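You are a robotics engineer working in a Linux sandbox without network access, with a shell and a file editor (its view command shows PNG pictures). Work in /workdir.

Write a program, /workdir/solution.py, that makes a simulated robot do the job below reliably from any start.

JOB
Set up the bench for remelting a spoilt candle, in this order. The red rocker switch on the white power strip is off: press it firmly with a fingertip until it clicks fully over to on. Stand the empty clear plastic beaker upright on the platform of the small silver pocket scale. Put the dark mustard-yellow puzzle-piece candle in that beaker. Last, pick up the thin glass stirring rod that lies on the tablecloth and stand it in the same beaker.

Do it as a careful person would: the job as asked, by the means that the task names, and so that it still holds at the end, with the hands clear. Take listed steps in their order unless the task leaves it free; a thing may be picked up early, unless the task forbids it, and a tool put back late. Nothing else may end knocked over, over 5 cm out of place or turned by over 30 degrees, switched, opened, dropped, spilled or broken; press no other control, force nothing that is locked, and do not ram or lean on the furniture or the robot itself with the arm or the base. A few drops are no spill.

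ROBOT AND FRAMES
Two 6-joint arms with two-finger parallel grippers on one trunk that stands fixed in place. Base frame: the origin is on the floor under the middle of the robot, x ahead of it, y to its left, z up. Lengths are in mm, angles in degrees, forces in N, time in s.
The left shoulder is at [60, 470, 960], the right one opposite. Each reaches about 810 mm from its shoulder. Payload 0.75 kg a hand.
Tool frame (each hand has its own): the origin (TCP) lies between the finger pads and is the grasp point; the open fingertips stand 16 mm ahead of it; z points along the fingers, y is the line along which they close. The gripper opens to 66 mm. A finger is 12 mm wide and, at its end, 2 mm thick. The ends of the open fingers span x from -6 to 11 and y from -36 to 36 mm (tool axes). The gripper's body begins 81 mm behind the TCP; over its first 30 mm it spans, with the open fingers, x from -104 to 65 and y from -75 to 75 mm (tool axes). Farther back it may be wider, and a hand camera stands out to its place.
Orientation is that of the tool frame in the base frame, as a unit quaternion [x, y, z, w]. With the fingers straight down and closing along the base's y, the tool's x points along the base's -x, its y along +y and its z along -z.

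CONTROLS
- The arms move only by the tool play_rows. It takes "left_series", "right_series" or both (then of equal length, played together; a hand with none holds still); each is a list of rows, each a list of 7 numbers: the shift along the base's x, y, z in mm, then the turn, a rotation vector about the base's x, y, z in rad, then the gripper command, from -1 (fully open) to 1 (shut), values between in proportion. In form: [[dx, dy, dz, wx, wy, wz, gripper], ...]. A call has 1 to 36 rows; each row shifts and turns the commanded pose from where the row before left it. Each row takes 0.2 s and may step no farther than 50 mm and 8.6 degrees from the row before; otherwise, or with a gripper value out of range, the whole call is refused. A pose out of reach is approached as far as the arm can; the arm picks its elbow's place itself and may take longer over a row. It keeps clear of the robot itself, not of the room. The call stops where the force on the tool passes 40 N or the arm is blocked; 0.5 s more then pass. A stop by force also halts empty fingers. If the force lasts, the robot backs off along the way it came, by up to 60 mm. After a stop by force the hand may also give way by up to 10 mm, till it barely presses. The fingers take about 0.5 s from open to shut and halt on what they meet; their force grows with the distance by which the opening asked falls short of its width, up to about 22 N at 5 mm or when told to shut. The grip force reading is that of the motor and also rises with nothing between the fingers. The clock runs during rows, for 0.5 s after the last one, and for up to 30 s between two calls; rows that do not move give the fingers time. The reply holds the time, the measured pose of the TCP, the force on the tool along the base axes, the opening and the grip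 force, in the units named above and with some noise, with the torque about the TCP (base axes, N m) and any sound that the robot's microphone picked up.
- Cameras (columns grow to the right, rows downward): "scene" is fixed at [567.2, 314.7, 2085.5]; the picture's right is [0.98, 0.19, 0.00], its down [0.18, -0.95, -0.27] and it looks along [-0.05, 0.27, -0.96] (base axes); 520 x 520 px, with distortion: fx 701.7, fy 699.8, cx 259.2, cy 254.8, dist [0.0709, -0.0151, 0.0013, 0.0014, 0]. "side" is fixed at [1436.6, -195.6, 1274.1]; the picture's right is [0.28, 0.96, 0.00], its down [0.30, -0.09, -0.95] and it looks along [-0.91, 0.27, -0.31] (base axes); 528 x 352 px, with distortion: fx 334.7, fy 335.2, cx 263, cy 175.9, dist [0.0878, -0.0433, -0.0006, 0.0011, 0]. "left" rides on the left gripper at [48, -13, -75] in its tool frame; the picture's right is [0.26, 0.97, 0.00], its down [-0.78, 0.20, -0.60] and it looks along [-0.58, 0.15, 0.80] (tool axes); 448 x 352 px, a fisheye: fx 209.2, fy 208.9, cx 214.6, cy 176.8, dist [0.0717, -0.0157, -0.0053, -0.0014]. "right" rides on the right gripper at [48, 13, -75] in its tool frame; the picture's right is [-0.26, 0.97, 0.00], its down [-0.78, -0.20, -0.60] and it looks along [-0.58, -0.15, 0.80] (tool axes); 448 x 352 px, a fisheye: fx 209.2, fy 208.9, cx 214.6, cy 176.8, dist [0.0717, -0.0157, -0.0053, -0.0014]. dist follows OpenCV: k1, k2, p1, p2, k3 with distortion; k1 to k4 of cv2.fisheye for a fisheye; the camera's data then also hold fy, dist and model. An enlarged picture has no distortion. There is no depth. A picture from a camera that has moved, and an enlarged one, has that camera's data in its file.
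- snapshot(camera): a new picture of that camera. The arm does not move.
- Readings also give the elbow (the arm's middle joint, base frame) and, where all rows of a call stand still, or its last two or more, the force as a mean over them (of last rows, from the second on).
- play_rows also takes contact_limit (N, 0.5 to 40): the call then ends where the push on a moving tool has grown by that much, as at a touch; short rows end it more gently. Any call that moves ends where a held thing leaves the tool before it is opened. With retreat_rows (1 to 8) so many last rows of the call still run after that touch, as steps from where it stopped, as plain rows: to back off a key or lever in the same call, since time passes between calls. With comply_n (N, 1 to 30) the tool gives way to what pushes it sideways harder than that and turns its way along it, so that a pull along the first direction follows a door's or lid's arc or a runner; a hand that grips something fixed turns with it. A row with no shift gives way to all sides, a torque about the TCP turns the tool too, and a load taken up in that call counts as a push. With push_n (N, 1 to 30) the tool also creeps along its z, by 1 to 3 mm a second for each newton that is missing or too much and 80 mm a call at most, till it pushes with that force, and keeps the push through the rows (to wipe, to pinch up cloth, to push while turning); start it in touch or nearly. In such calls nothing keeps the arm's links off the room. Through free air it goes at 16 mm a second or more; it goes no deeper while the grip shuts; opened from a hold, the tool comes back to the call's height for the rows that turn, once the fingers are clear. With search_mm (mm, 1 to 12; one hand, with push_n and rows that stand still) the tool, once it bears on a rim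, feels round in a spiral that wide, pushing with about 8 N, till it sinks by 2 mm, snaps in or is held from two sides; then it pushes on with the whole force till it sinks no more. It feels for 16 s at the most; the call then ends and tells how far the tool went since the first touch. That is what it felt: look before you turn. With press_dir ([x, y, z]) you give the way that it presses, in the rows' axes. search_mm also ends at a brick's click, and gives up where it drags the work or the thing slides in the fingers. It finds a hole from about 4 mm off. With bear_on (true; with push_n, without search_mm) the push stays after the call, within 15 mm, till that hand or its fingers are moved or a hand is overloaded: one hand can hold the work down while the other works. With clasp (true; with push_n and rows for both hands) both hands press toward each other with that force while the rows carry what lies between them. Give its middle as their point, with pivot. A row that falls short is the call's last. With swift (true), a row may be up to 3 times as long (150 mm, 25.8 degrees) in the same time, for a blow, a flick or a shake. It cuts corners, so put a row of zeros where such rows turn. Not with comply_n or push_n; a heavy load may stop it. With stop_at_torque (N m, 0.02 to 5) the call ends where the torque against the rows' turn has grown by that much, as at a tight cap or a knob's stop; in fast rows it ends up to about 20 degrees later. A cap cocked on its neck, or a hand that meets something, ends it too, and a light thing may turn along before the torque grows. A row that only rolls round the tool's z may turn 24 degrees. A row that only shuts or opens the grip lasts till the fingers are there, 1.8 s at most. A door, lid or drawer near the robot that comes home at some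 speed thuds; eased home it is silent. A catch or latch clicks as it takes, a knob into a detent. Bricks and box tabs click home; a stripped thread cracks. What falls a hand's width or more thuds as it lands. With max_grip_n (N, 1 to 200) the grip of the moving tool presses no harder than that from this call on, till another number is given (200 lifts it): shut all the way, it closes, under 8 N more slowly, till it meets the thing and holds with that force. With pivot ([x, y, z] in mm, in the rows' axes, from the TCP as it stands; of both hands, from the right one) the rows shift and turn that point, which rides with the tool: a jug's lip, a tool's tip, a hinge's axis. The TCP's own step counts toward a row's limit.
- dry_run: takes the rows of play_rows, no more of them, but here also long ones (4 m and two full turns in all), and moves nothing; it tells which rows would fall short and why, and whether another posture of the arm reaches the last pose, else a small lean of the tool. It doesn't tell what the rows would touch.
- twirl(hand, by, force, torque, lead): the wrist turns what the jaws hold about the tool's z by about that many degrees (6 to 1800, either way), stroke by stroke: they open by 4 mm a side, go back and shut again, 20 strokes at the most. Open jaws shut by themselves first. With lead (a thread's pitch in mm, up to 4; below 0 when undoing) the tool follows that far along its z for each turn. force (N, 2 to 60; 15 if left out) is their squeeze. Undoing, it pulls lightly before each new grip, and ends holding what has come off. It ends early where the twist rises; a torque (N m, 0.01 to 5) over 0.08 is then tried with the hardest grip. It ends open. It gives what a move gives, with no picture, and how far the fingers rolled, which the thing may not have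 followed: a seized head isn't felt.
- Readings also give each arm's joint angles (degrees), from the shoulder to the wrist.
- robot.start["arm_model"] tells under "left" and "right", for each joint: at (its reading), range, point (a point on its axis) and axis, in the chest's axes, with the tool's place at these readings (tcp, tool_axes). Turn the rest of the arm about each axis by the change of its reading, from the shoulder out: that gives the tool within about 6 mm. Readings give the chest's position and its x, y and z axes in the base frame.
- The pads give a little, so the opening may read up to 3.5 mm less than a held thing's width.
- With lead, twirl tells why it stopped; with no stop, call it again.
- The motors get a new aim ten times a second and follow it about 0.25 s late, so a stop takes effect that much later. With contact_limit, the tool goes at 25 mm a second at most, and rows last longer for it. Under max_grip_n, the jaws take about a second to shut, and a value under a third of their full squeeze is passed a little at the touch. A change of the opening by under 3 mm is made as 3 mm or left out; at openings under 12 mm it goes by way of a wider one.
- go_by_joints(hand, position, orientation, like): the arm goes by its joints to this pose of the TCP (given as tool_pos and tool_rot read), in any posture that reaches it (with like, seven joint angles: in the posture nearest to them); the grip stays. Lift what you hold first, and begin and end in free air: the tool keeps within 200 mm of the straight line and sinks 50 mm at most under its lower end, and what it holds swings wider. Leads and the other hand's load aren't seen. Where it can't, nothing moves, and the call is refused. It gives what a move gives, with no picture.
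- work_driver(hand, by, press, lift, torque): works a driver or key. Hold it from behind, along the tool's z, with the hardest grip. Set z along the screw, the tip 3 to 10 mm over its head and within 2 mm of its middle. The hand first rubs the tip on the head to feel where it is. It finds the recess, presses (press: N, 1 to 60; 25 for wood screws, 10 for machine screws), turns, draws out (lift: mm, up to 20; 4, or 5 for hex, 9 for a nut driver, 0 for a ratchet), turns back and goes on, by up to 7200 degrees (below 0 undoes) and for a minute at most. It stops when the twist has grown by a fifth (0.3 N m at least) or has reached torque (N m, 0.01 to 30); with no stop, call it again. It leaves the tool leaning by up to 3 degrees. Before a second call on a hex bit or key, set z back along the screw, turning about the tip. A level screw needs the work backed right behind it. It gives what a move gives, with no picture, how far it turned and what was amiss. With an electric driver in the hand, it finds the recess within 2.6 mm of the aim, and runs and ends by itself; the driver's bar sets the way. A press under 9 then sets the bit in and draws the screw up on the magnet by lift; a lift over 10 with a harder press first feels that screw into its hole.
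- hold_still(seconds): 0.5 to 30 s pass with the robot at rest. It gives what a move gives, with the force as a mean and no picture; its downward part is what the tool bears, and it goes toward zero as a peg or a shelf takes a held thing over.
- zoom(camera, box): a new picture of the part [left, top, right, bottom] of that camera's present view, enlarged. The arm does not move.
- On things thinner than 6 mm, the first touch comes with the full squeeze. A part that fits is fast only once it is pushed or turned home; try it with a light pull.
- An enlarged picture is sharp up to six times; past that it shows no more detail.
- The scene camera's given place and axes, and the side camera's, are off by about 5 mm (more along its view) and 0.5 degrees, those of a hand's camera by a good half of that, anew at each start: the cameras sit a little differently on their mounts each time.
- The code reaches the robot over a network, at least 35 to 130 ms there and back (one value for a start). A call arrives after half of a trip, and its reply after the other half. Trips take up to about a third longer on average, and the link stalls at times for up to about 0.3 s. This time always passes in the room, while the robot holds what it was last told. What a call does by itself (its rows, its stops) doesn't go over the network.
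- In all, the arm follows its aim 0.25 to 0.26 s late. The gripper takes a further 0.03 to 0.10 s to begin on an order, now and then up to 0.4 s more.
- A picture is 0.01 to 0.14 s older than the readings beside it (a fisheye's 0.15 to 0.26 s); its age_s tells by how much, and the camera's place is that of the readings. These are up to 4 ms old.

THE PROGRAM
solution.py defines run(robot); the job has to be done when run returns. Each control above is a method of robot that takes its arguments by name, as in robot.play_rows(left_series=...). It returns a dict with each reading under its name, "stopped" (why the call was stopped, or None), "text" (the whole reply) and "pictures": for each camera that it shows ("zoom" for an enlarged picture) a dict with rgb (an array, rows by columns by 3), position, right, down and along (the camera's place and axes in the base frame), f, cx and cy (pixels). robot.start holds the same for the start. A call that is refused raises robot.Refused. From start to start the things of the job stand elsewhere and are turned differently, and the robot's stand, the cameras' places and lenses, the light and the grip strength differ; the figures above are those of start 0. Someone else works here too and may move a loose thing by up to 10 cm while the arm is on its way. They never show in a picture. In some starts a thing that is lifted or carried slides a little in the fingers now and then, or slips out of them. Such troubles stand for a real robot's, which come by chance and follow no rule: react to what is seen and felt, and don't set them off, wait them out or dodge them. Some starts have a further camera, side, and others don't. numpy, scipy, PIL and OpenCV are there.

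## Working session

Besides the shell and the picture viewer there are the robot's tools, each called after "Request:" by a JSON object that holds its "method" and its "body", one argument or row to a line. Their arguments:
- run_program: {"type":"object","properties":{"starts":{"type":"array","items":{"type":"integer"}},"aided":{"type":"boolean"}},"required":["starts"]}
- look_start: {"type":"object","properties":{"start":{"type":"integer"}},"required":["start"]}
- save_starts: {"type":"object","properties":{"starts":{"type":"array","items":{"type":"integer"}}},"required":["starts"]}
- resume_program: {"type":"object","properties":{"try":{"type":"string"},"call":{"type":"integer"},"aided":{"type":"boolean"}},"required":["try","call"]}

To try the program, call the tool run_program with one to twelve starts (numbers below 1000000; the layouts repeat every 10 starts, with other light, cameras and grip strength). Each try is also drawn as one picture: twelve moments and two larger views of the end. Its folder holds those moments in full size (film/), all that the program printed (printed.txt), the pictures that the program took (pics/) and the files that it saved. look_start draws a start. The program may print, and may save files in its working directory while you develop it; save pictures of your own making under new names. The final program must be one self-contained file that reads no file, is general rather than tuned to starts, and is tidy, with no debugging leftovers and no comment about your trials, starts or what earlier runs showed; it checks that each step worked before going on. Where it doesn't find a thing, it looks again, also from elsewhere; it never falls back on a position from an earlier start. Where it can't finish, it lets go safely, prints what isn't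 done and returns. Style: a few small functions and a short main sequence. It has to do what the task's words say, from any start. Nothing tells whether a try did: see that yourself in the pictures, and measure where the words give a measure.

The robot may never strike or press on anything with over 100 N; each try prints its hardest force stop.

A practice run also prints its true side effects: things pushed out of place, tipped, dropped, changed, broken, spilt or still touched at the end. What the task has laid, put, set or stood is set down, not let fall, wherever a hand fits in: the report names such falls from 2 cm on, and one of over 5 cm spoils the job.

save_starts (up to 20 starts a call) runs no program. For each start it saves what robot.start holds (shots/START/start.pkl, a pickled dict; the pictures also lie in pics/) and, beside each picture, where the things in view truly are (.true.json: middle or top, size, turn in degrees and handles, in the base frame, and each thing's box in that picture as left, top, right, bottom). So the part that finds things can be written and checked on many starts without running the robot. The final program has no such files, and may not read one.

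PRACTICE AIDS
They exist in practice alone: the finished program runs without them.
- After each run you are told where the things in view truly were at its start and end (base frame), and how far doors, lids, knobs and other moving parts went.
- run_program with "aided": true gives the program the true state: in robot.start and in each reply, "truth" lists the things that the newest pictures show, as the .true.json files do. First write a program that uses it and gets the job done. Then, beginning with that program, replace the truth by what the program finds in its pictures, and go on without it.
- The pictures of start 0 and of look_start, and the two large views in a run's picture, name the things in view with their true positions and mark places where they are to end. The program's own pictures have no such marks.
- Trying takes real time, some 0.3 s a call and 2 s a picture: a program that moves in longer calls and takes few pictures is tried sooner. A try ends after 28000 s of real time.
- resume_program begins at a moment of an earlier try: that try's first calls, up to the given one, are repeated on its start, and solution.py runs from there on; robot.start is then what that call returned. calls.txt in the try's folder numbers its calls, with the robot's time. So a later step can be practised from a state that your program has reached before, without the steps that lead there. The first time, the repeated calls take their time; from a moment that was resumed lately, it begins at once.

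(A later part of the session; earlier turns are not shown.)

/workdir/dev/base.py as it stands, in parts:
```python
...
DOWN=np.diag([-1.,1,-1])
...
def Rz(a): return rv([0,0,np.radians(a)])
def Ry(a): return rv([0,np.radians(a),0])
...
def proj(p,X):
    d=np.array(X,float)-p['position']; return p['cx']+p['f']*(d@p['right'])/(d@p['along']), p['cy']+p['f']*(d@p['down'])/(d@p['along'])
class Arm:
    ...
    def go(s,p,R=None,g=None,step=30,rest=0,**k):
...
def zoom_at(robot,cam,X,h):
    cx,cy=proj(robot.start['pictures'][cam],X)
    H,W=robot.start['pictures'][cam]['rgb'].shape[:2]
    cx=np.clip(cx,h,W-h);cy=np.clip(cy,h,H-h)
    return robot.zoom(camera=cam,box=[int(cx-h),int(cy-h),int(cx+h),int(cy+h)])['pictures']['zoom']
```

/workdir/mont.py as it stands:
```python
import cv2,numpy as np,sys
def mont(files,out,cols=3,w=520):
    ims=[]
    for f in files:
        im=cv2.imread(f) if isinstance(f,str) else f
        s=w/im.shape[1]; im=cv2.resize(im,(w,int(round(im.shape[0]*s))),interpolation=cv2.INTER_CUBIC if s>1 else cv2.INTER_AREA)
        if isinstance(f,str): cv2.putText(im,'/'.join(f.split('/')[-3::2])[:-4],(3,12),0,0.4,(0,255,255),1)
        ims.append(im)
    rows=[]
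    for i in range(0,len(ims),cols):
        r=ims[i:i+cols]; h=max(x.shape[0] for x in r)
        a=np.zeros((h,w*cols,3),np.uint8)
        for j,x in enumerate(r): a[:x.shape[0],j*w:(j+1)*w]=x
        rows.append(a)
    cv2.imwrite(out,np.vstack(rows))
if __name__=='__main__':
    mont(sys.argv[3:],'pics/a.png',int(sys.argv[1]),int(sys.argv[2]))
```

```bash
cd /workdir; ls runs/006_start6 runs/006_start3; head -22 runs/006_start6/printed.txt | cut -c1-260; python3 - <<'E'
import pickle,cv2,numpy as np
from scipy.spatial.transform import Rotation as Rot
D=pickle.load(open('runs/006_start3/data.pkl','rb'))
out=[]
for k,(r,p) in enumerate(D['fz']):
    P=np.array(r['right_tool_pos']);R=Rot.from_quat(r['right_tool_rot']).as_matrix()
    ax=R[:,1] if k!=1 else R[:,0]
    u,v=np.meshgrid(np.arange(-70,70,.25),np.arange(-110,40,.25))
    X=P+u[...,None]*ax+v[...,None]*R[:,2]-p['position']
    z=X@p['along'];mx=p['cx']+p['f']*(X@p['right'])/z;my=p['cy']+p['f']*(X@p['down'])/z
    im=cv2.remap(p['rgb'][...,::-1].copy(),mx.astype('f4'),my.astype('f4'),1)
    im=cv2.convertScaleAbs(im,alpha=1.6)
    for i in range(0,600,40):
        cv2.line(im,(0,i),(560,i),(0,160,0),1);cv2.line(im,(i,0),(i,600),(0,160,0),1)
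        cv2.putText(im,str(i//4-110),(0,i),0,.4,(0,0,255));cv2.putText(im,str(i//4-70),(i,595),0,.4,(0,0,255))
    out.append(im)
cv2.imwrite('pics/a.png',np.hstack(out))
E
```

```text
runs/006_start3:
calls.txt
data.pkl
film
film.png
pics
printed.txt
solution.py

runs/006_start6:
calls.txt
data.pkl
film
film.png
pics
printed.txt
solution.py
left t 2.0 cmd [ 270.  400. 1090.] err [ 2.1 -2.5  1.8] [0.  0.  0.2] F [11.9, -5.5, 7.3] w 66.0 None
right t 5.6 cmd [ 270. -400. 1090.] err [ 1.4 -0.3  5.8] [ 0.9  0.1 -0.3] F [9.1, 3.4, 4.8] w 66.0 None
left t 9.3 cmd [569. 413. 930.] err [-4.6 -0.1  1.2] [-0.6  0.  -0. ] F [-23.8, 2.4, -5.2] w 66.0 None
left t 10.6 cmd [569. 413. 890.] err [-2.6  0.4  5.1] [-0.6 -0.5 -0.1] F [3.2, -0.9, 6.2] w 66.0 None
left t 12.5 cmd [569. 413. 900.] err [-4.7  2.4 -3.4] [-0.2  0.3 -0.2] F [-19.9, 2.6, -4.4] w 66.0 None
left t 16.0 cmd [569. 413. 900.] err [-4.8  0.9  0.5] [-0.9  0.9  0.4] F [-24.2, 2.4, -2.6] w 66.0 None
left t 17.1 cmd [569. 413. 940.] err [ -3.6   0.9 -10.5] [-0.7  2.1  0.1] F [-14.1, 1.8, -6.7] w 66.0 None
left t 20.7 cmd [429.  30. 930.] err [-1.9  2.6 -0.7] [-0.2  0.4 -0.1] F [-22.8, 27.7, -7.4] w 66.0 None
left t 22.0 cmd [429.  30. 890.] err [-2.1  2.6 -6.4] [ 0.2  0.9 -0. ] F [5.8, -7.4, 2.4] w 66.0 None
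left t 23.9 cmd [429.  30. 900.] err [ -2.4   3.7 -10.3] [ 0.9  0.6 -0. ] F [-2.5, 2.9, -1.4] w 66.0 None
left t 27.3 cmd [429.  30. 900.] err [-2.7  1.1 -1.5] [0.1 1.2 0.4] F [4.2, -5.9, 4.5] w 66.0 None
left t 28.4 cmd [429.  30. 940.] err [-3.2  1.7 -1.7] [0.1 1.2 0.3] F [-23.8, 27.2, -6.8] w 66.0 None
left t 29.8 cmd [530. 170. 930.] err [ -87.5 -114.8   -9.3] [ -0.4   1.5 -63.6] F [-23.5, 26.8, -6.1] w 66.0 stopped in row 4 (left hand): the force on the tool passed its limit at 40 N (the readings are from after the stop); the commanded pose is now the meas
left t 31.1 cmd [530. 170. 890.] err [ -88.6 -114.7  -16.5] [ -0.2   2.2 -63.6] F [13.5, -14.4, 3.5] w 66.0 None
left t 32.9 cmd [530. 170. 900.] err [ -90.1 -113.8  -26.2] [ -0.3   2.8 -64.3] F [9.0, -10.1, -1.4] w 66.0 None
left t 36.4 cmd [530. 170. 900.] err [ -87.8 -115.    -9.3] [  0.3   2.1 -63.2] F [-3.2, 4.6, 2.2] w 66.0 None
left t 37.5 cmd [530. 170. 940.] err [ -88.  -114.7  -11. ] [  0.1   2.  -63.3] F [-25.0, 25.7, -5.5] w 66.0 None
left t 39.0 cmd [407. -51. 930.] err [-0.5 42.3 -6.9] [ 15.4  -5.6 -88.8] F [-5.6, 8.6, 0.6] w 66.0 None
left t 40.6 cmd [407. -51. 890.] err [ -0.9  41.5 -20.4] [ 15.4  -4.9 -88.6] F [6.1, -8.9, 2.1] w 66.0 stopped in row 3 (left hand): the force on the tool passed its limit at 40 N (the readings are from after the stop); the commanded pose is now the measured o
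left t 42.3 cmd [407. -51. 900.] err [ -3.9  45.4 -45.6] [ 10.   -4.8 -97.5] F [12.3, -15.1, 2.9] w 66.0 stopped in row 6 (left hand): the force on the tool passed its limit at 40 N (the readings are from after the stop); the commanded pose is now the measured
left t 45.8 cmd [407. -51. 900.] err [ -5.2  47.1 -60.8] [ 32.1 -13.8 -92.1] F [17.8, -29.0, -3.0] w 66.0 None
left t 46.9 cmd [407. -51. 940.] err [ -5.4  48.2 -66.7] [ 32.5 -13.5 -92.5] F [-1.8, 2.8, -8.8] w 66.0 None
```

View /workdir/pics/a.png

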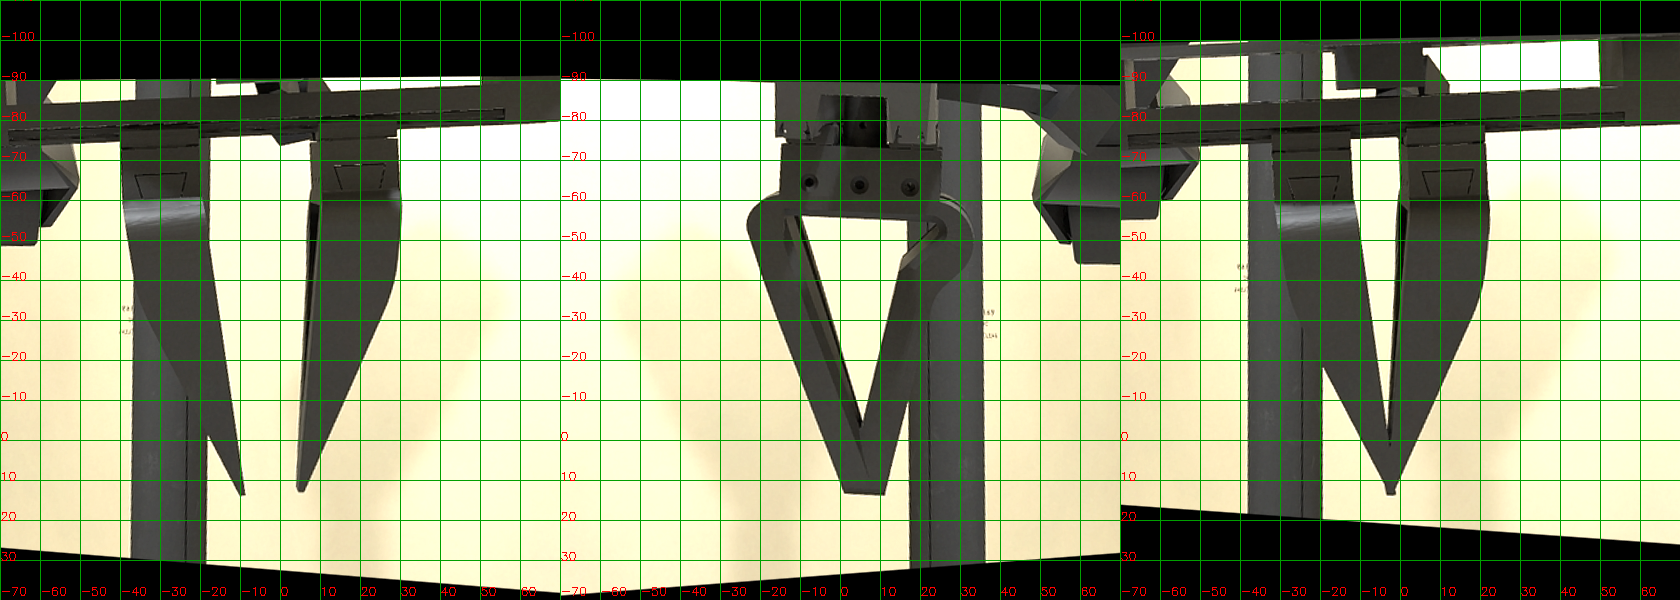

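```bash
cd /workdir; cat > dev/kin.py <<'E'
import numpy as np
from scipy.spatial.transform import Rotation as Rot
def rx(a): return Rot.from_euler('x',a,degrees=True).as_matrix()
def ry(a): return Rot.from_euler('y',a,degrees=True).as_matrix()
def rz(a): return Rot.from_euler('z',a,degrees=True).as_matrix()
L1,L2,L3=305.94,300.,199.7
TOOL=np.array([[0,0,1.],[0,1,0],[-1,0,0]])
def ik(sh,p,R):
    w=p-L3*R[:,2]-sh
    a=np.degrees(np.arctan2(w[1],w[0])); r=np.hypot(w[0],w[1]); D=np.linalg.norm(w)
    e=np.arccos(np.clip((D*D-L1*L1-L2*L2)/(2*L1*L2),-1,1))
    s=np.degrees(np.arctan2(r,w[2])-np.arctan2(L2*np.sin(e),L1+L2*np.cos(e))); e=np.degrees(e)
    M=(rz(a)@ry(s+e-90)).T@R@TOOL.T
    return np.array([a,s,e,*Rot.from_matrix(M).as_euler('XYX',degrees=True)])
E
cat > t3.py <<'E'
import pickle,sys; sys.path.insert(0,'dev')
from kin import *
np.set_printoptions(precision=2,suppress=True,linewidth=170)
for run in ('006_start3','006_start6'):
  D=pickle.load(open(f'runs/{run}/data.pkl','rb'))
  prev=None
  for e in D['log']:
    n=e['n'];r=e['r']; sh=np.array([60,470 if n=='left' else -470,960.])
    q=ik(sh,np.array(r[n+'_tool_pos']),Rot.from_quat(r[n+'_tool_rot']).as_matrix()); qc=ik(sh,e['cp'],e['cR'])
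    if np.abs(q-qc).max()<8: print(n[0],np.round(q,0),'read-ik',np.round(np.abs(np.delete(r[n+'_joint angles'],2))-np.abs(q+[0,-11.31,11.31,0,0,0]),1),'err',q-qc,'F %.0f'%np.linalg.norm(r[n+'_contact_force']))
    prev=qc
E
python3 t3.py | cut -c1-170 | awk 'NR<=50'
```

```text
l [-24.  42.  59.  -1.  79.  -0.] read-ik [-0.1  0.1 -0.1  0.   0.1 -0.1] err [ 0.21 -0.76  1.05 -0.76 -0.09 -0.14] F 23
l [-24.  44.  62.  -1.  74.   0.] read-ik [-0.1  0.1 -0.1  0.   0.1  0.1] err [ 0.22 -1.03  0.24 -0.79  0.51  0.18] F 7
l [-24.  44.  62.  -0.  74. -30.] read-ik [ 0.   0.2 -0.2  0.   0.1 -0.1] err [ 0.19 -0.25  1.14 -0.48 -0.49  0.43] F 13
l [-24.  44.  60.  -1.  76.  61.] read-ik [-0.   0.1 -0.2 -0.1  0.1 -0. ] err [ 0.37  0.09 -0.6  -1.09  1.7   0.53] F 21
l [-47.  62.  24.  -1.  81.   0.] read-ik [ 0.   0.1 -0.4 -0.1  0.2  0. ] err [ 0.2  -0.23  0.32 -1.02  0.28  0.47] F 36
l [-47.  62.  31.  -1.  74.   0.] read-ik [ 0.   0.1 -0.1 -0.1  0.1  0. ] err [ 0.21 -0.32 -0.37 -1.01  0.69  0.5 ] F 12
l [-47.  62.  32.  -1.  74. -30.] read-ik [ 0.   0.2 -0.4 -0.   0.3 -0. ] err [ 0.22 -0.21  1.94 -0.61 -1.17  0.36] F 14
l [-47.  63.  27.  -1.  78.  60.] read-ik [ 0.1  0.2 -0.3 -0.1  0.2  0. ] err [ 0.25  1.44 -2.98 -1.25  3.06  0.08] F 24
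l [-61.  60.  30.  -1.  92.   6.] read-ik [-0.   0.2 -0.3  0.   0.2  0. ] err [ 0.4   2.15 -0.36 -0.86  0.34  0.41] F 20
l [-61.  60.  37.  -1.  85.   6.] read-ik [-0.   0.1 -0.1 -0.   0.1  0. ] err [ 0.43  1.41  0.17 -1.12  0.55  0.42] F 31
l [-61.  60.  37.  -1.  85. -24.] read-ik [ 0.   0.2 -0.3  0.1  0.3 -0.1] err [ 0.36  1.51  1.44 -0.8  -0.72  0.5 ] F 10
l [-61.  60.  33.  -1.  89.  65.] read-ik [ 0.   0.1 -0.1  0.   0.   0. ] err [ 0.36  1.65 -3.01 -1.19  3.24 -0.01] F 15
r [42. 57. 32.  1. 91. -0.] read-ik [-0.   0.1 -0.   0.  -0.1  0. ] err [-0.47 -0.43  0.7   0.78  0.17 -0.2 ] F 29
r [42. 58. 38.  1. 85. -0.] read-ik [-0.   0.3 -0.4  0.   0.3  0.1] err [-0.44 -0.24 -0.52  0.77  0.84 -0.26] F 7
r [ 42.  58.  36.   1.  87. -30.] read-ik [-0.   0.1 -0.1 -0.1  0.1  0.1] err [-0.48  0.37 -0.53  1.01  1.1  -0.48] F 20
r [42. 58. 38. -0. 85. 59.] read-ik [-0.   0.2 -0.2 -0.   0.  -0. ] err [-0.25  0.27  1.06 -0.03 -0.77 -0.66] F 6
r [49. 61. 27.  1. 70. -1.] read-ik [-0.   0.1 -0.2 -0.   0.   0.1] err [-0.47 -0.61  1.32  0.92  0.04 -0.7 ] F 28
r [49. 62. 34.  1. 63. -1.] read-ik [-0.   0.1 -0.2  0.   0.2  0.1] err [-0.47 -0.89  0.93  0.95  0.09 -0.86] F 8
r [ 49.  63.  31.   1.  66. -31.] read-ik [-0.   0.1 -0.   0.   0.   0. ] err [-0.47  0.41 -0.65  1.28  1.41 -1.06] F 30
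r [49. 62. 33. -0. 63. 60.] read-ik [-0.   0.2 -0.4  0.   0.2 -0.1] err [-0.17  0.17  2.06 -0.2  -1.21 -0.44] F 19
r [36. 42. 62.  1. 78. -1.] read-ik [ 0.   0.1 -0.1 -0.   0.1  0. ] err [-0.36  1.65 -0.2   1.25  0.08 -0.57] F 22
r [36. 42. 67.  1. 71. -1.] read-ik [ 0.   0.1 -0.2  0.   0.1 -0. ] err [-0.57 -0.66  0.33  1.19  0.09 -1.02] F 7
r [ 36.  42.  66.   1.  74. -31.] read-ik [ 0.   0.2 -0.2 -0.   0.2  0.1] err [-0.57 -0.03  0.13  1.12  0.89 -0.94] F 17
r [36. 42. 66. -0. 73. 60.] read-ik [ 0.   0.1 -0.1 -0.1 -0.  -0.1] err [-0.15  0.04  0.41 -0.32 -0.11 -0.33] F 5
r [58. 47. 49.  1. 84. -6.] read-ik [-0.   0.2 -0.3 -0.   0.2  0. ] err [-0.73 -0.56  0.35  0.93  0.52 -0.54] F 18
r [58. 49. 54.  1. 77. -6.] read-ik [-0.   0.2 -0.2  0.1  0.1 -0. ] err [-0.72 -0.79  0.17  0.95  0.43 -0.89] F 7
r [ 58.  49.  53.   1.  79. -36.] read-ik [-0.   0.1 -0.3 -0.   0.1  0. ] err [-0.72 -0.08 -0.13  1.    1.06 -0.75] F 23
r [59. 49. 54.  0. 78. 54.] read-ik [-0.   0.1 -0.1 -0.   0.1 -0.1] err [-0.2  -0.02  0.94  0.13 -0.69 -0.69] F 3
l [-6. 44. 56. -1. 80.  0.] read-ik [-0.   0.  -0.   0.   0.   0.1] err [ 0.16 -1.1   1.66 -0.58 -0.59  0.29] F 24
l [-6. 46. 60. -1. 74.  1.] read-ik [-0.1  0.1 -0.2  0.1  0.2  0.1] err [ 0.23 -1.29  1.26 -0.57 -0.58  0.53] F 7
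l [ -6.  46.  59.  -0.  75. -29.] read-ik [ 0.   0.1 -0.2 -0.   0.1 -0.1] err [ 0.29 -0.65  1.81 -0.22 -0.87  0.53] F 21
l [-6. 46. 58. -1. 77. 60.] read-ik [ 0.1  0.2 -0.2 -0.   0.2 -0. ] err [ 0.44 -0.49  0.77 -1.05  0.5   0.31] F 24
l [-50.  61.  25.  -0.  93.   0.] read-ik [-0.   0.1 -0.1  0.   0.1  0.1] err [ 0.2  -1.36  2.73 -0.5  -1.26  0.31] F 37
l [-50.  62.  32.  -1.  86.   0.] read-ik [-0.   0.1 -0.2 -0.   0.1  0.1] err [ 0.19 -0.17  1.54 -0.53 -0.65  0.27] F 10
l [-50.  62.  31.   0.  87. -30.] read-ik [-0.   0.1 -0.2 -0.1  0.1 -0.1] err [ 0.   -0.16  2.26  0.15 -1.06  0.02] F 4
l [-50.  62.  29.  -1.  89.  60.] read-ik [ 0.   0.1 -0.2 -0.   0.1  0. ] err [ 0.16  0.13  0.04 -0.84  0.66 -0.21] F 9
r [53. 62. 24.  1. 80. -0.] read-ik [ 0.1  0.3 -0.5 -0.1  0.4 -0.1] err [-0.63 -0.43  0.57  1.21  0.67 -0.05] F 32
r [53. 62. 32.  1. 72. -0.] read-ik [-0.   0.2 -0.3  0.1  0.2  0.2] err [-0.54  0.1   0.44  1.06  0.74 -0.04] F 11
r [ 53.  63.  29.   1.  75. -30.] read-ik [-0.   0.2 -0.2 -0.1  0.1 -0. ] err [-0.57  0.48 -0.97  1.31  2.   -0.33] F 31
r [53. 63. 32.  0. 72. 60.] read-ik [ 0.   0.1  0.   0.  -0.  -0. ] err [-0.28  0.58  2.04  0.27 -0.87  0.04] F 14
r [50. 55. 39.  1. 88.  0.] read-ik [ 0.   0.1 -0.2  0.   0.  -0. ] err [-0.37  2.21 -0.59  1.17  0.61  0.03] F 24
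r [50. 55. 46.  1. 81. -0.] read-ik [ 0.1  0.1 -0.1 -0.   0.1  0. ] err [-0.42  1.06  0.24  1.24  0.78 -0.17] F 19
r [ 50.  55.  43.   1.  84. -30.] read-ik [-0.   0.1 -0.1 -0.   0.   0. ] err [-0.46  1.44 -0.9   1.12  1.83 -0.09] F 15
r [50. 55. 46.  0. 81. 60.] read-ik [ 0.   0.  -0.1  0.1 -0.  -0. ] err [-0.27  1.08  1.49  0.31 -0.82 -0.08] F 28
r [65. 62. 27.  1. 67. -1.] read-ik [-0.1  0.2 -0.4  0.1  0.2  0.2] err [-0.55 -1.09  2.18  1.11  0.04 -0.13] F 29
r [65. 62. 33.  2. 60. -1.] read-ik [ 0.1  0.2 -0.3 -0.1  0.3  0. ] err [-0.59 -0.91  1.08  1.43  0.14 -0.53] F 8
r [ 65.  63.  30.   2.  62. -31.] read-ik [ 0.   0.2 -0.1  0.1  0.1  0.1] err [-0.53  0.19 -0.01  1.37  1.12 -0.62] F 22
r [65. 63. 32.  1. 60. 59.] read-ik [-0.   0.1 -0.2 -0.   0.1  0. ] err [-0.31  0.28  1.94  0.52 -0.95 -0.4 ] F 16
```

```bash
cd /workdir; python3 - <<'E'
import pickle,cv2,numpy as np
from mont import mont
D=pickle.load(open('runs/006_start3/data.pkl','rb'))
L=D['log']
print([(i,e['n'],e['name'][:6]) for i,e in enumerate(L)][::4])
mont([D['scene']['rgb'][...,::-1]]+[L[i]['pic']['rgb'][...,::-1] for i in (0,1,5,9,13,15,17,21,22,23,25)],'pics/a.png',4,448)
E
```

```text
[(0, 'left', 'power '), (4, 'left', 'pocket'), (8, 'left', 'glass '), (12, 'right', 'plasti'), (16, 'right', 'pocket'), (20, 'right', 'puzzle'), (24, 'right', 'glass ')]
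```

View /workdir/pics/a.png

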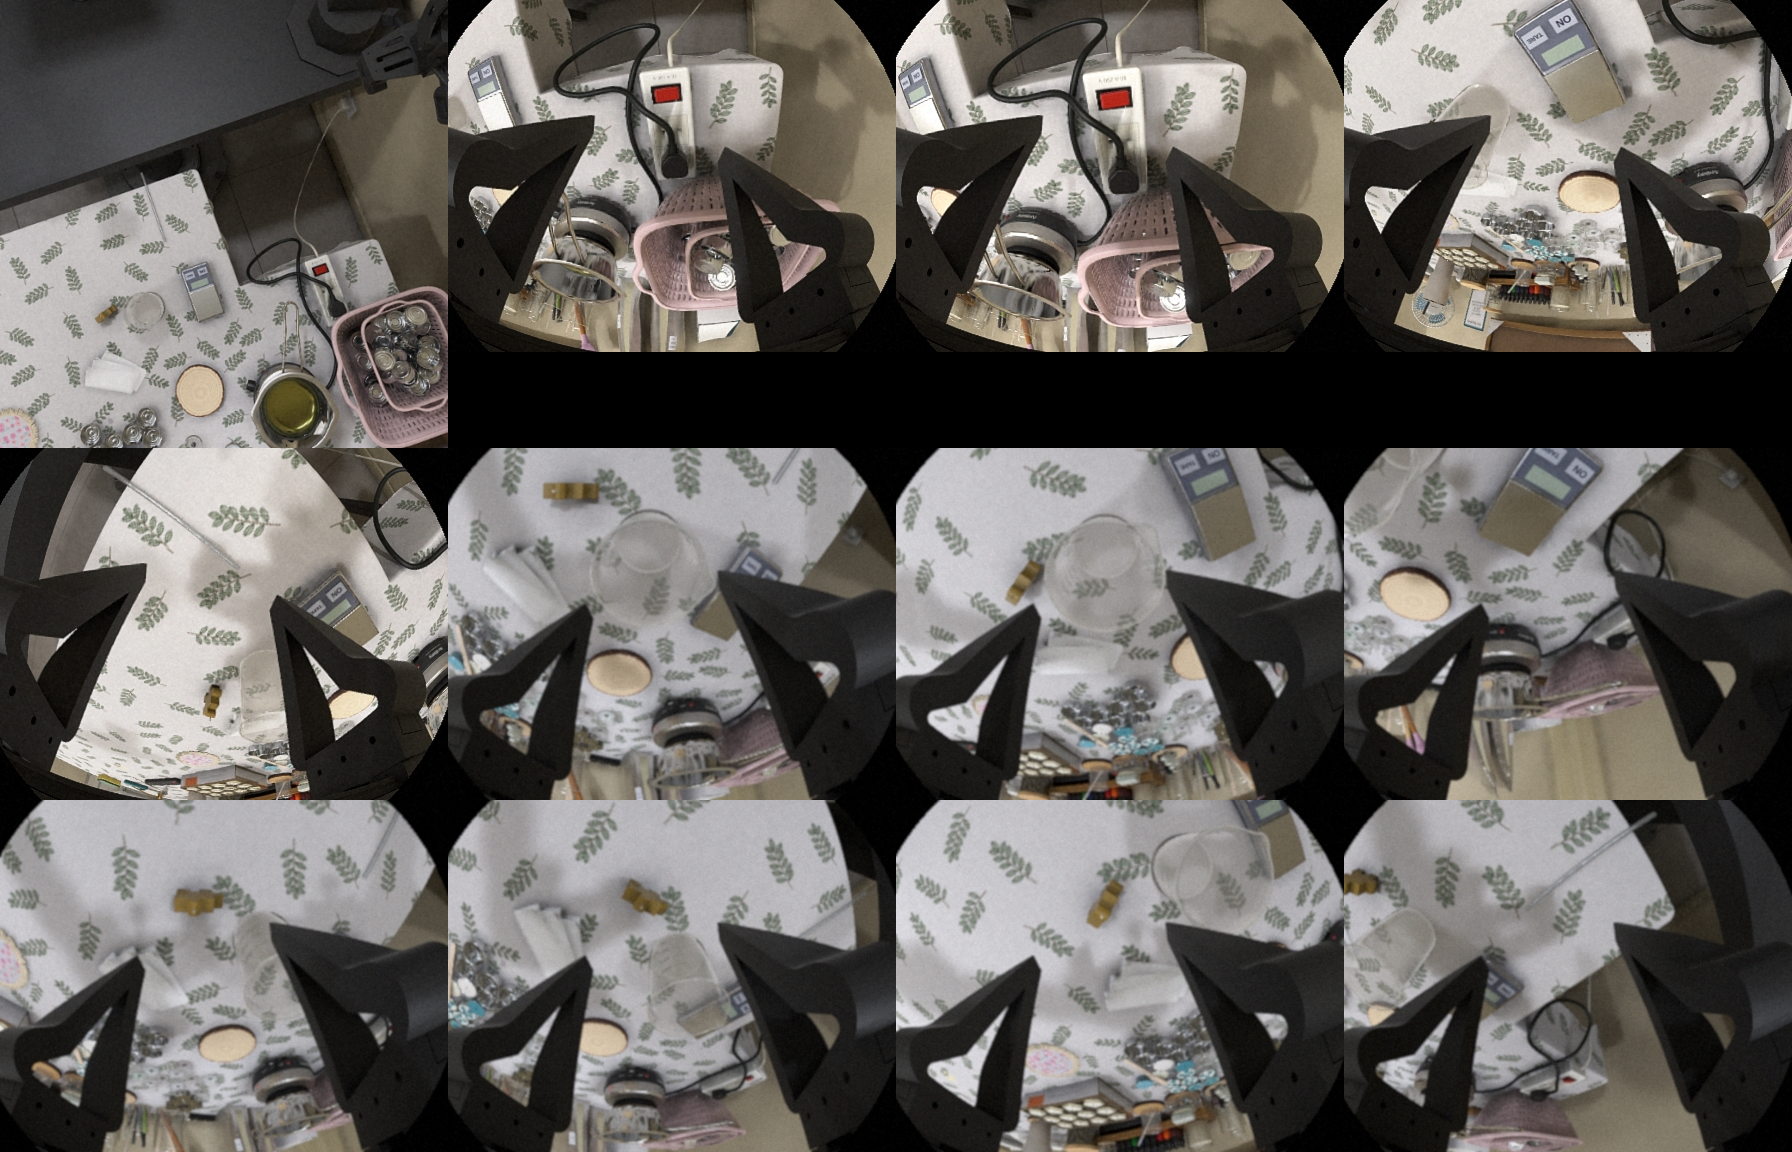

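```bash
cd /workdir; cat > dev/vis.py <<'E'
import numpy as np, cv2
from scipy.spatial.transform import Rotation as Rot
from scipy.optimize import least_squares
from scipy import ndimage
TABLE=760.
def rv(v): return Rot.from_rotvec(v).as_matrix()
def vr(R): return Rot.from_matrix(R).as_rotvec()
def axes(pic): return np.column_stack([pic['right'],pic['down'],pic['along']])
def project(pic,X):
    c=(np.asarray(X,float)-pic['position'])@axes(pic)
    k=pic.get('dist')
    if pic.get('model')=='fisheye':
        r=np.hypot(c[...,0],c[...,1])+1e-9; t=np.minimum(np.arctan2(r,c[...,2]),1.5); t2=t*t
        s=t*(1+t2*(k[0]+t2*(k[1]+t2*(k[2]+t2*k[3]))))/r
        x,y=c[...,0]*s,c[...,1]*s
    else:
        z=np.maximum(c[...,2],1e-3); x,y=c[...,0]/z,c[...,1]/z
        if k is not None:
            r2=np.minimum(x*x+y*y,1.2); s=1+r2*(k[0]+r2*k[1])
            x,y=x*s+2*k[2]*x*y+k[3]*(r2+2*x*x),y*s+k[2]*(r2+2*y*y)+2*k[3]*x*y
    return np.stack([pic['cx']+pic['f']*x,pic['cy']+pic.get('fy',pic['f'])*y],-1)
def sample(pic,X,img=None):
    uv=project(pic,X).astype(np.float32)
    return cv2.remap(pic['rgb'] if img is None else img,uv[...,0],uv[...,1],cv2.INTER_LINEAR)
def grid(c,half,z,step=1.):
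    a=np.arange(-half,half+step/2,step)
    x,y=np.meshgrid(c[0]+a,c[1]+a,indexing='ij')
    return np.stack([x,y,np.full_like(x,z)],-1)
def disc(d): return cv2.getStructuringElement(cv2.MORPH_ELLIPSE,(d,d))
def ink(flat):
    g=cv2.GaussianBlur(flat.astype(np.float32).mean(2),(0,0),0.8)
    cloth=cv2.blur(cv2.morphologyEx(g,cv2.MORPH_CLOSE,np.ones((19,19),np.uint8)),(9,9))+1
    white=np.percentile(g[g>0],90) if g.any() else 1
    bad=cv2.dilate(((g<0.25*white)|(cloth<0.45*white)).astype(np.uint8),disc(7))>0
    return np.where(bad,0,np.clip(1-g/cloth-0.06,0,0.4)).astype(np.float32),bad
class Map:
    def __init__(s,pics,c,half=400):
        s.c,s.half=np.array(c[:2]),half
        G=grid(c,half,TABLE); s.flat=np.zeros(G.shape,np.uint8); s.ink=np.zeros(G.shape[:2],np.float32); s.bad=np.ones(G.shape[:2],bool)
        for p in pics:
            f=sample(p,G); i,b=ink(f); m=cv2.erode((f.max(2)>0).astype(np.uint8),disc(9))>0
            s.flat[m]=f[m]; s.ink[m]=i[m]; s.bad[m]=b[m]
        f=cv2.GaussianBlur(s.flat.astype(np.float32),(0,0),1.5)
        green=(2*f[...,1]-f[...,0]-f[...,2])/(f.sum(2)+1)
        green-=np.median(green[(s.ink==0)&~s.bad])
        d=cv2.GaussianBlur(s.ink*(green>0.015),(0,0),7)
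        s.spots=np.argwhere((d==ndimage.maximum_filter(d,15))&(d>0.06))
def locate(M,pic,search=(30,10,4),dbg=None):
    p0,R0=pic['position'],axes(pic); x=np.zeros(6); P=20
    foot=p0+R0[:,2]*100
    c=np.round(foot[:2]-M.c).astype(int); H=300
    G=grid(M.c+c,H,TABLE)
    for S in search:
        p,R=p0+x[:3],rv(x[3:])@R0
        cur=dict(pic,position=p,right=R[:,0],down=R[:,1],along=R[:,2])
        flat=sample(cur,G); I,bad=ink(flat); pts=[];dirs=[]
        for i,j in M.spots:
            a,b=i-M.half-c[0]+H,j-M.half-c[1]+H
            if min(a,b,2*H-a,2*H-b)<P+S or min(i,j,2*M.half-i,2*M.half-j)<P or bad[a-P:a+P+1,b-P:b+P+1].mean()>0.3: continue
            X=G[a,b]
            if np.linalg.norm(X-p)>3.2*(p[2]-TABLE): continue
            sc=cv2.matchTemplate(I[a-P-S:a+P+S+1,b-P-S:b+P+S+1],M.ink[i-P:i+P+1,j-P:j+P+1],cv2.TM_CCOEFF_NORMED)
            u,v=np.unravel_index(sc.argmax(),sc.shape)
            if sc[u,v]<0.55 or min(u,v)==0 or max(u,v)==2*S: continue
            sub=lambda l,m,r:(l-r)/(2*(l-2*m+r)-1e-9)
            d=X+[u-S+sub(*sc[u-1:u+2,v]),v-S+sub(*sc[u,v-1:v+2]),0]-p
            pts.append(X);dirs.append(d@R/np.linalg.norm(d))
        if len(pts)<5: return None
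        pts,dirs=np.array(pts),np.array(dirs)
        def res(x):
            d=(pts-p0-x[:3])@(rv(x[3:])@R0)
            return (d/np.linalg.norm(d,axis=1)[:,None]-dirs)
        for scale in ((0.05,0.02,0.008) if S>15 else (0.008,0.003)):
            x=least_squares(lambda x:np.r_[res(x).ravel()/scale,x[:3]/40,x[3:]/0.3],x,loss='cauchy',x_scale=[100]*3+[1]*3).x
        e=np.linalg.norm(res(x),axis=1)
    if dbg is not None: dbg.append((flat,I,G))
    return p0+x[:3],rv(x[3:])@R0,int((e<0.008).sum()),len(e),np.median(e)
E
cat > t4.py <<'E'
import pickle,sys,time; sys.path.insert(0,'dev')
from vis import *
np.set_printoptions(precision=1,suppress=True,linewidth=170)
for run in sys.argv[1:]:
  D=pickle.load(open(f'runs/{run}/data.pkl','rb'))
  T={x['name']:x for x in D['start']['truth']}
  t=time.time();M=Map([D['scene']]+D['tiles'],T['scale platform']['top']);print(time.time()-t,len(M.spots))
  im=M.flat[...,::-1].copy()
  for i,j in M.spots: cv2.circle(im,(int(j),int(i)),3,(0,0,255),-1)
  cv2.imwrite('pics/a.png',np.hstack([im,cv2.cvtColor((M.ink*600).astype('u1'),cv2.COLOR_GRAY2BGR)]))
  for k,e in enumerate(D['log']):
    n=e['n'];r=e['r'];pic=e['pic'];t=time.time()
    o=locate(M,pic)
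    if o is None: print(k,n,'fail');continue
    p,R,ni,nt,med=o
    P=np.array(r[n+'_tool_pos']);Rt=Rot.from_quat(r[n+'_tool_rot']).as_matrix()
    dR=R@np.linalg.inv(axes(pic)); Pt=p+dR@(P-pic['position'])
    print(k,n[0],e['name'][:6],P,'dTCP',Pt-P,'dR',np.degrees(vr(dR)),'tool',np.degrees(vr(dR))@Rt,ni,nt,'%.4f %.2fs'%(med,time.time()-t))
E
python3 t4.py 006_start3
```

```text
0.5440475940704346 84
0 l power  [515.1 263.9 931.3] dTCP [ 3.6 -1.   6.9] dR [-1.7  0.5  0.9] tool [ 1.7 -0.3 -0.9] 11 12 0.0008 0.14s
1 l power  [517.1 263.1 897.8] dTCP [ 4.  -1.   6.4] dR [-1.8  0.4  1. ] tool [ 1.8 -0.4 -1. ] 11 11 0.0009 0.13s
2 l power  [515.7 264.5 896.4] dTCP [3.9 0.5 5.9] dR [-2.4  0.8  0.9] tool [ 2.3  1.  -0.8] 6 6 0.0006 0.13s
3 l power  [516.  263.9 902.3] dTCP [ 5.3 -3.4  6.4] dR [-1.3  0.   1.1] tool [ 0.2 -1.3 -1.1] 10 10 0.0007 0.12s
4 l pocket [477.8  20.4 930.4] dTCP [ 0.5 -3.   8.6] dR [-1.7  1.1  0.3] tool [ 1.8 -0.5 -0.7] 25 25 0.0006 0.15s
5 l pocket [478.8  19.7 895.1] dTCP [ 1.  -3.4  7.8] dR [-1.6  1.2  0.6] tool [ 1.8 -0.4 -1. ] 24 24 0.0008 0.16s
6 l pocket [478.3  22.3 891.5] dTCP [-0.1 -3.7  7.2] dR [-1.8  1.   0.4] tool [ 1.9  0.3 -0.9] 17 17 0.0005 0.15s
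7 l pocket [477.8  20.  900.1] dTCP [ 1.9 -5.7  7.9] dR [-1.5  0.9  0.9] tool [ 0.3 -1.5 -1.2] 16 16 0.0008 0.15s
8 l glass  [330.1 -18.3 910.9] dTCP [ 0.2 -5.1  8. ] dR [-1.2  0.8  0.6] tool [ 1.3 -0.8 -0.6] 18 18 0.0004 0.15s
9 l glass  [328.1 -15.9 875.5] dTCP [-1.5 -5.   7.5] dR [-1.2  1.2  0.8] tool [ 1.6 -0.6 -0.7] 16 16 0.0004 0.15s
10 l glass  [328.2 -15.2 877.9] dTCP [-2.7 -3.9  7.3] dR [-1.2  1.3  0.9] tool [ 1.8  0.4 -0.8] 16 16 0.0004 0.14s
11 l glass  [328.7 -18.9 899.7] dTCP [-0.8 -7.6  8.1] dR [-1.1  1.   0.7] tool [ 0.2 -1.5 -0.6] 18 18 0.0007 0.13s
12 r plasti [473.2 -99.2 930.5] dTCP [-7.2 -2.4  3.2] dR [3.2 0.8 1.1] tool [-2.9 -1.5 -1.1] 22 22 0.0006 0.15s
13 r plasti [474.7 -97.6 895.1] dTCP [-6.7 -1.8  2.1] dR [2.9 1.1 0.9] tool [-2.9 -1.1 -0.9] 21 21 0.0008 0.16s
14 r plasti [473.2 -98.3 899.2] dTCP [-7.7 -5.   1.8] dR [3.  1.3 1. ] tool [-2.1 -2.4 -1.1] 23 23 0.0010 0.17s
15 r plasti [474.3 -99.1 891.8] dTCP [-0.7  0.   1.6] dR [2.9 1.1 0.9] tool [-2.4  1.9 -0.9] 22 22 0.0006 0.16s
16 r pocket [479.2  15.6 928.2] dTCP [-4.7 -3.5  3.5] dR [2.3 0.8 1.2] tool [-2.5 -1.2 -0.4] 18 18 0.0006 0.14s
17 r pocket [480.   16.5 893.8] dTCP [-3.9 -2.8  2.4] dR [2.2 0.7 0.9] tool [-2.1 -1.2 -0.1] 16 16 0.0007 0.13s
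18 r pocket [479.1  17.2 897.8] dTCP [-4.7 -6.7  2.1] dR [2.3 1.  1.2] tool [-1.7 -2.2 -0.3] 12 12 0.0008 0.16s
19 r pocket [479.4  15.5 886.2] dTCP [ 0.7 -0.4  4.4] dR [2.1 0.5 0.8] tool [-2.1  1.  -0.1] 14 15 0.0009 0.17s
20 r puzzle [ 453.  -177.3  916.9] dTCP [-7.1 -1.7  2.2] dR [3.1 0.9 0.5] tool [-3.  -1.1 -0.6] 19 19 0.0007 0.16s
21 r puzzle [ 453.6 -179.5  894. ] dTCP [-6.6 -2.3  2.1] dR [3.  0.8 0.4] tool [-2.9 -1.1 -0.4] 16 16 0.0007 0.16s
22 r puzzle [ 451.7 -181.1  899.7] dTCP [-8.7 -4.7  1.8] dR [3.  0.9 0.4] tool [-2.  -2.4 -0.4] 18 18 0.0011 0.19s
23 r puzzle [ 454.  -180.9  897.6] dTCP [-1.3 -0.8  1.9] dR [2.8 0.7 0.3] tool [-2.3  1.8 -0.3] 20 20 0.0007 0.18s
24 r glass  [331.4 -24.3 933.3] dTCP [-9.8 -0.9  2.2] dR [2.6 2.  0.7] tool [-2.9 -1.5 -0.8] 13 13 0.0008 0.17s
25 r glass  [332.2 -22.9 896.4] dTCP [-9.6 -0.7  1.6] dR [2.5 1.9 0.7] tool [-2.8 -1.4 -0.7] 13 13 0.0007 0.16s
26 r glass  [331.1 -24.2 901.4] dTCP [-9.4 -3.6  2.2] dR [2.2 2.2 0.7] tool [-2.  -2.4 -0.7] 11 11 0.0008 0.15s
27 r glass  [330.2 -22.3 895.4] dTCP [-5.1  2.9  1.6] dR [2.4 1.6 0.6] tool [-2.5  1.4 -0.7] 20 20 0.0008 0.13s
```

View /workdir/pics/a.png

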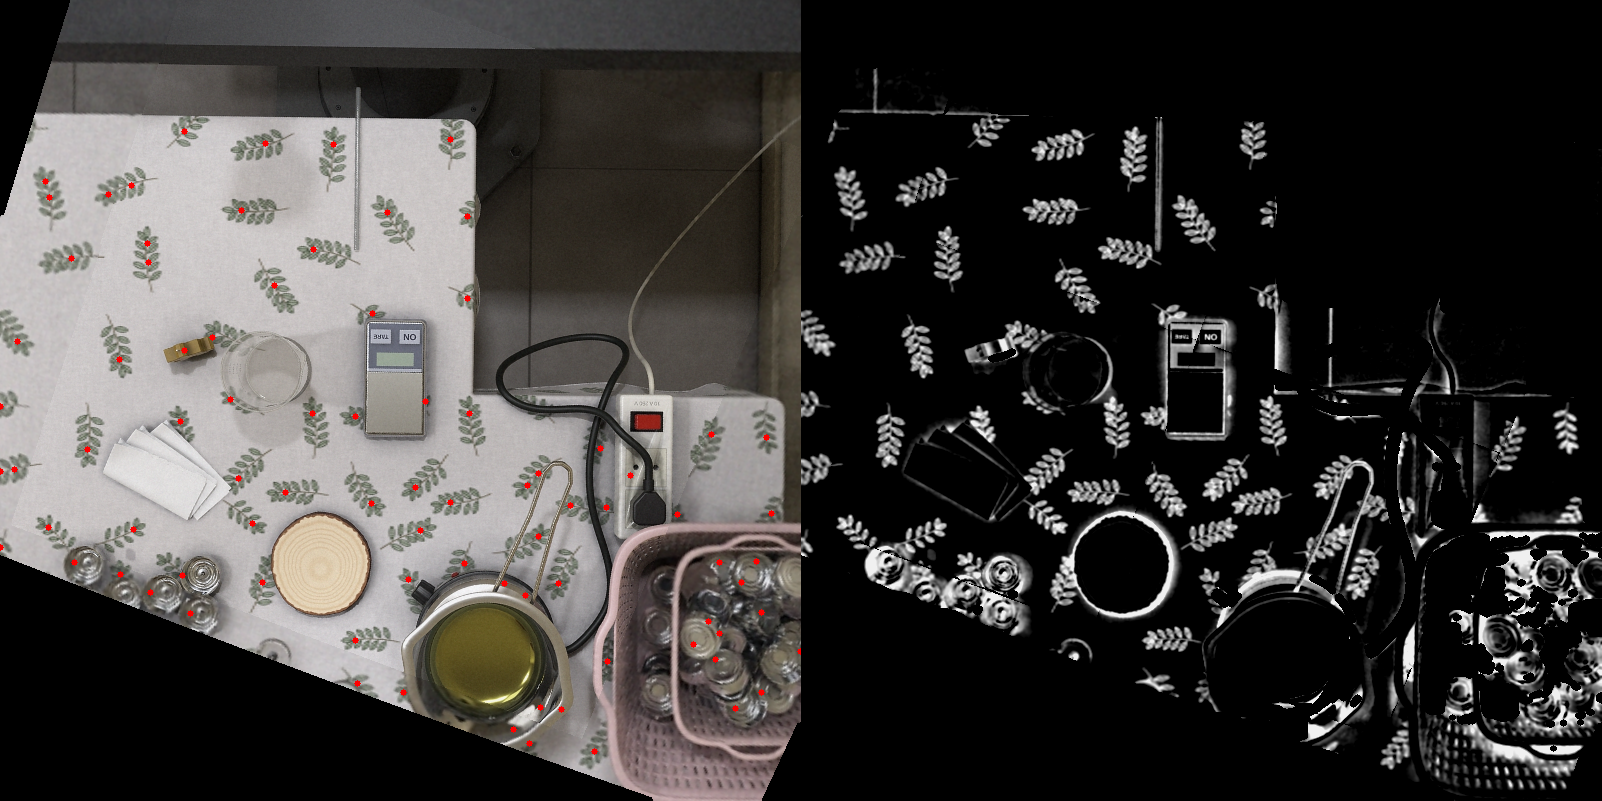

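```bash
cd /workdir; cat dev/base.py - > solution.py <<'E'
def run(robot):
    log=[]
    A={n:Arm(robot,n) for n in('left','right')}
    for n,sg in(('left',1),('right',-1)):
        A[n].go([270,sg*400,1090],DOWN,g=-1,rest=1)
    T={x['name']:x for x in robot.start['truth']}
    S=np.array(T['scale platform']['top'])
    scene=robot.snapshot(camera='scene')['pictures']['scene']
    tiles=[]
    c=proj(scene,S+[-50,0,-17])
    for dx in(-85,85):
        for dy in(-85,85):
            x,y=np.clip(c[0]+dx,90,430),np.clip(c[1]+dy,90,430)
            tiles.append(robot.zoom(camera='scene',box=[int(x-90),int(y-90),int(x+90),int(y+90)])['pictures']['zoom'])
    side=[zoom_at(robot,'side',T['puzzle piece candle']['centre'],25),zoom_at(robot,'side',T['plastic beaker']['centre'],30),zoom_at(robot,'side',S+[60,180,60],70)]
    for n,sg in(('left',1),('right',-1)):
        a=A[n]
        X=[380,10 if sg>0 else -100,960]
        az=-sg*45
        for roll,g in ((0,-1),(70,-1),(-70,0.2),(0,1)):
            r=a.go(X,Rz(az)@Ry(-10)@Rz(roll)@DOWN,g=g,rest=2)
            s=robot.snapshot(camera=n)
            z=robot.zoom(camera=n,box=[120,50,330,260])['pictures']['zoom']
            log.append(dict(n=n,name='cal',cp=a.cp,cR=a.cR,r={k:v for k,v in r.items() if k!='truth'},pic=s['pictures'][n],zoom=z))
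        a.go([270,sg*400,1090],DOWN,g=-1,rest=1)
    pickle.dump(dict(start=robot.start,side=side,scene=scene,tiles=tiles,log=log),open('data.pkl','wb'))
E
```

```text
(no output)
```

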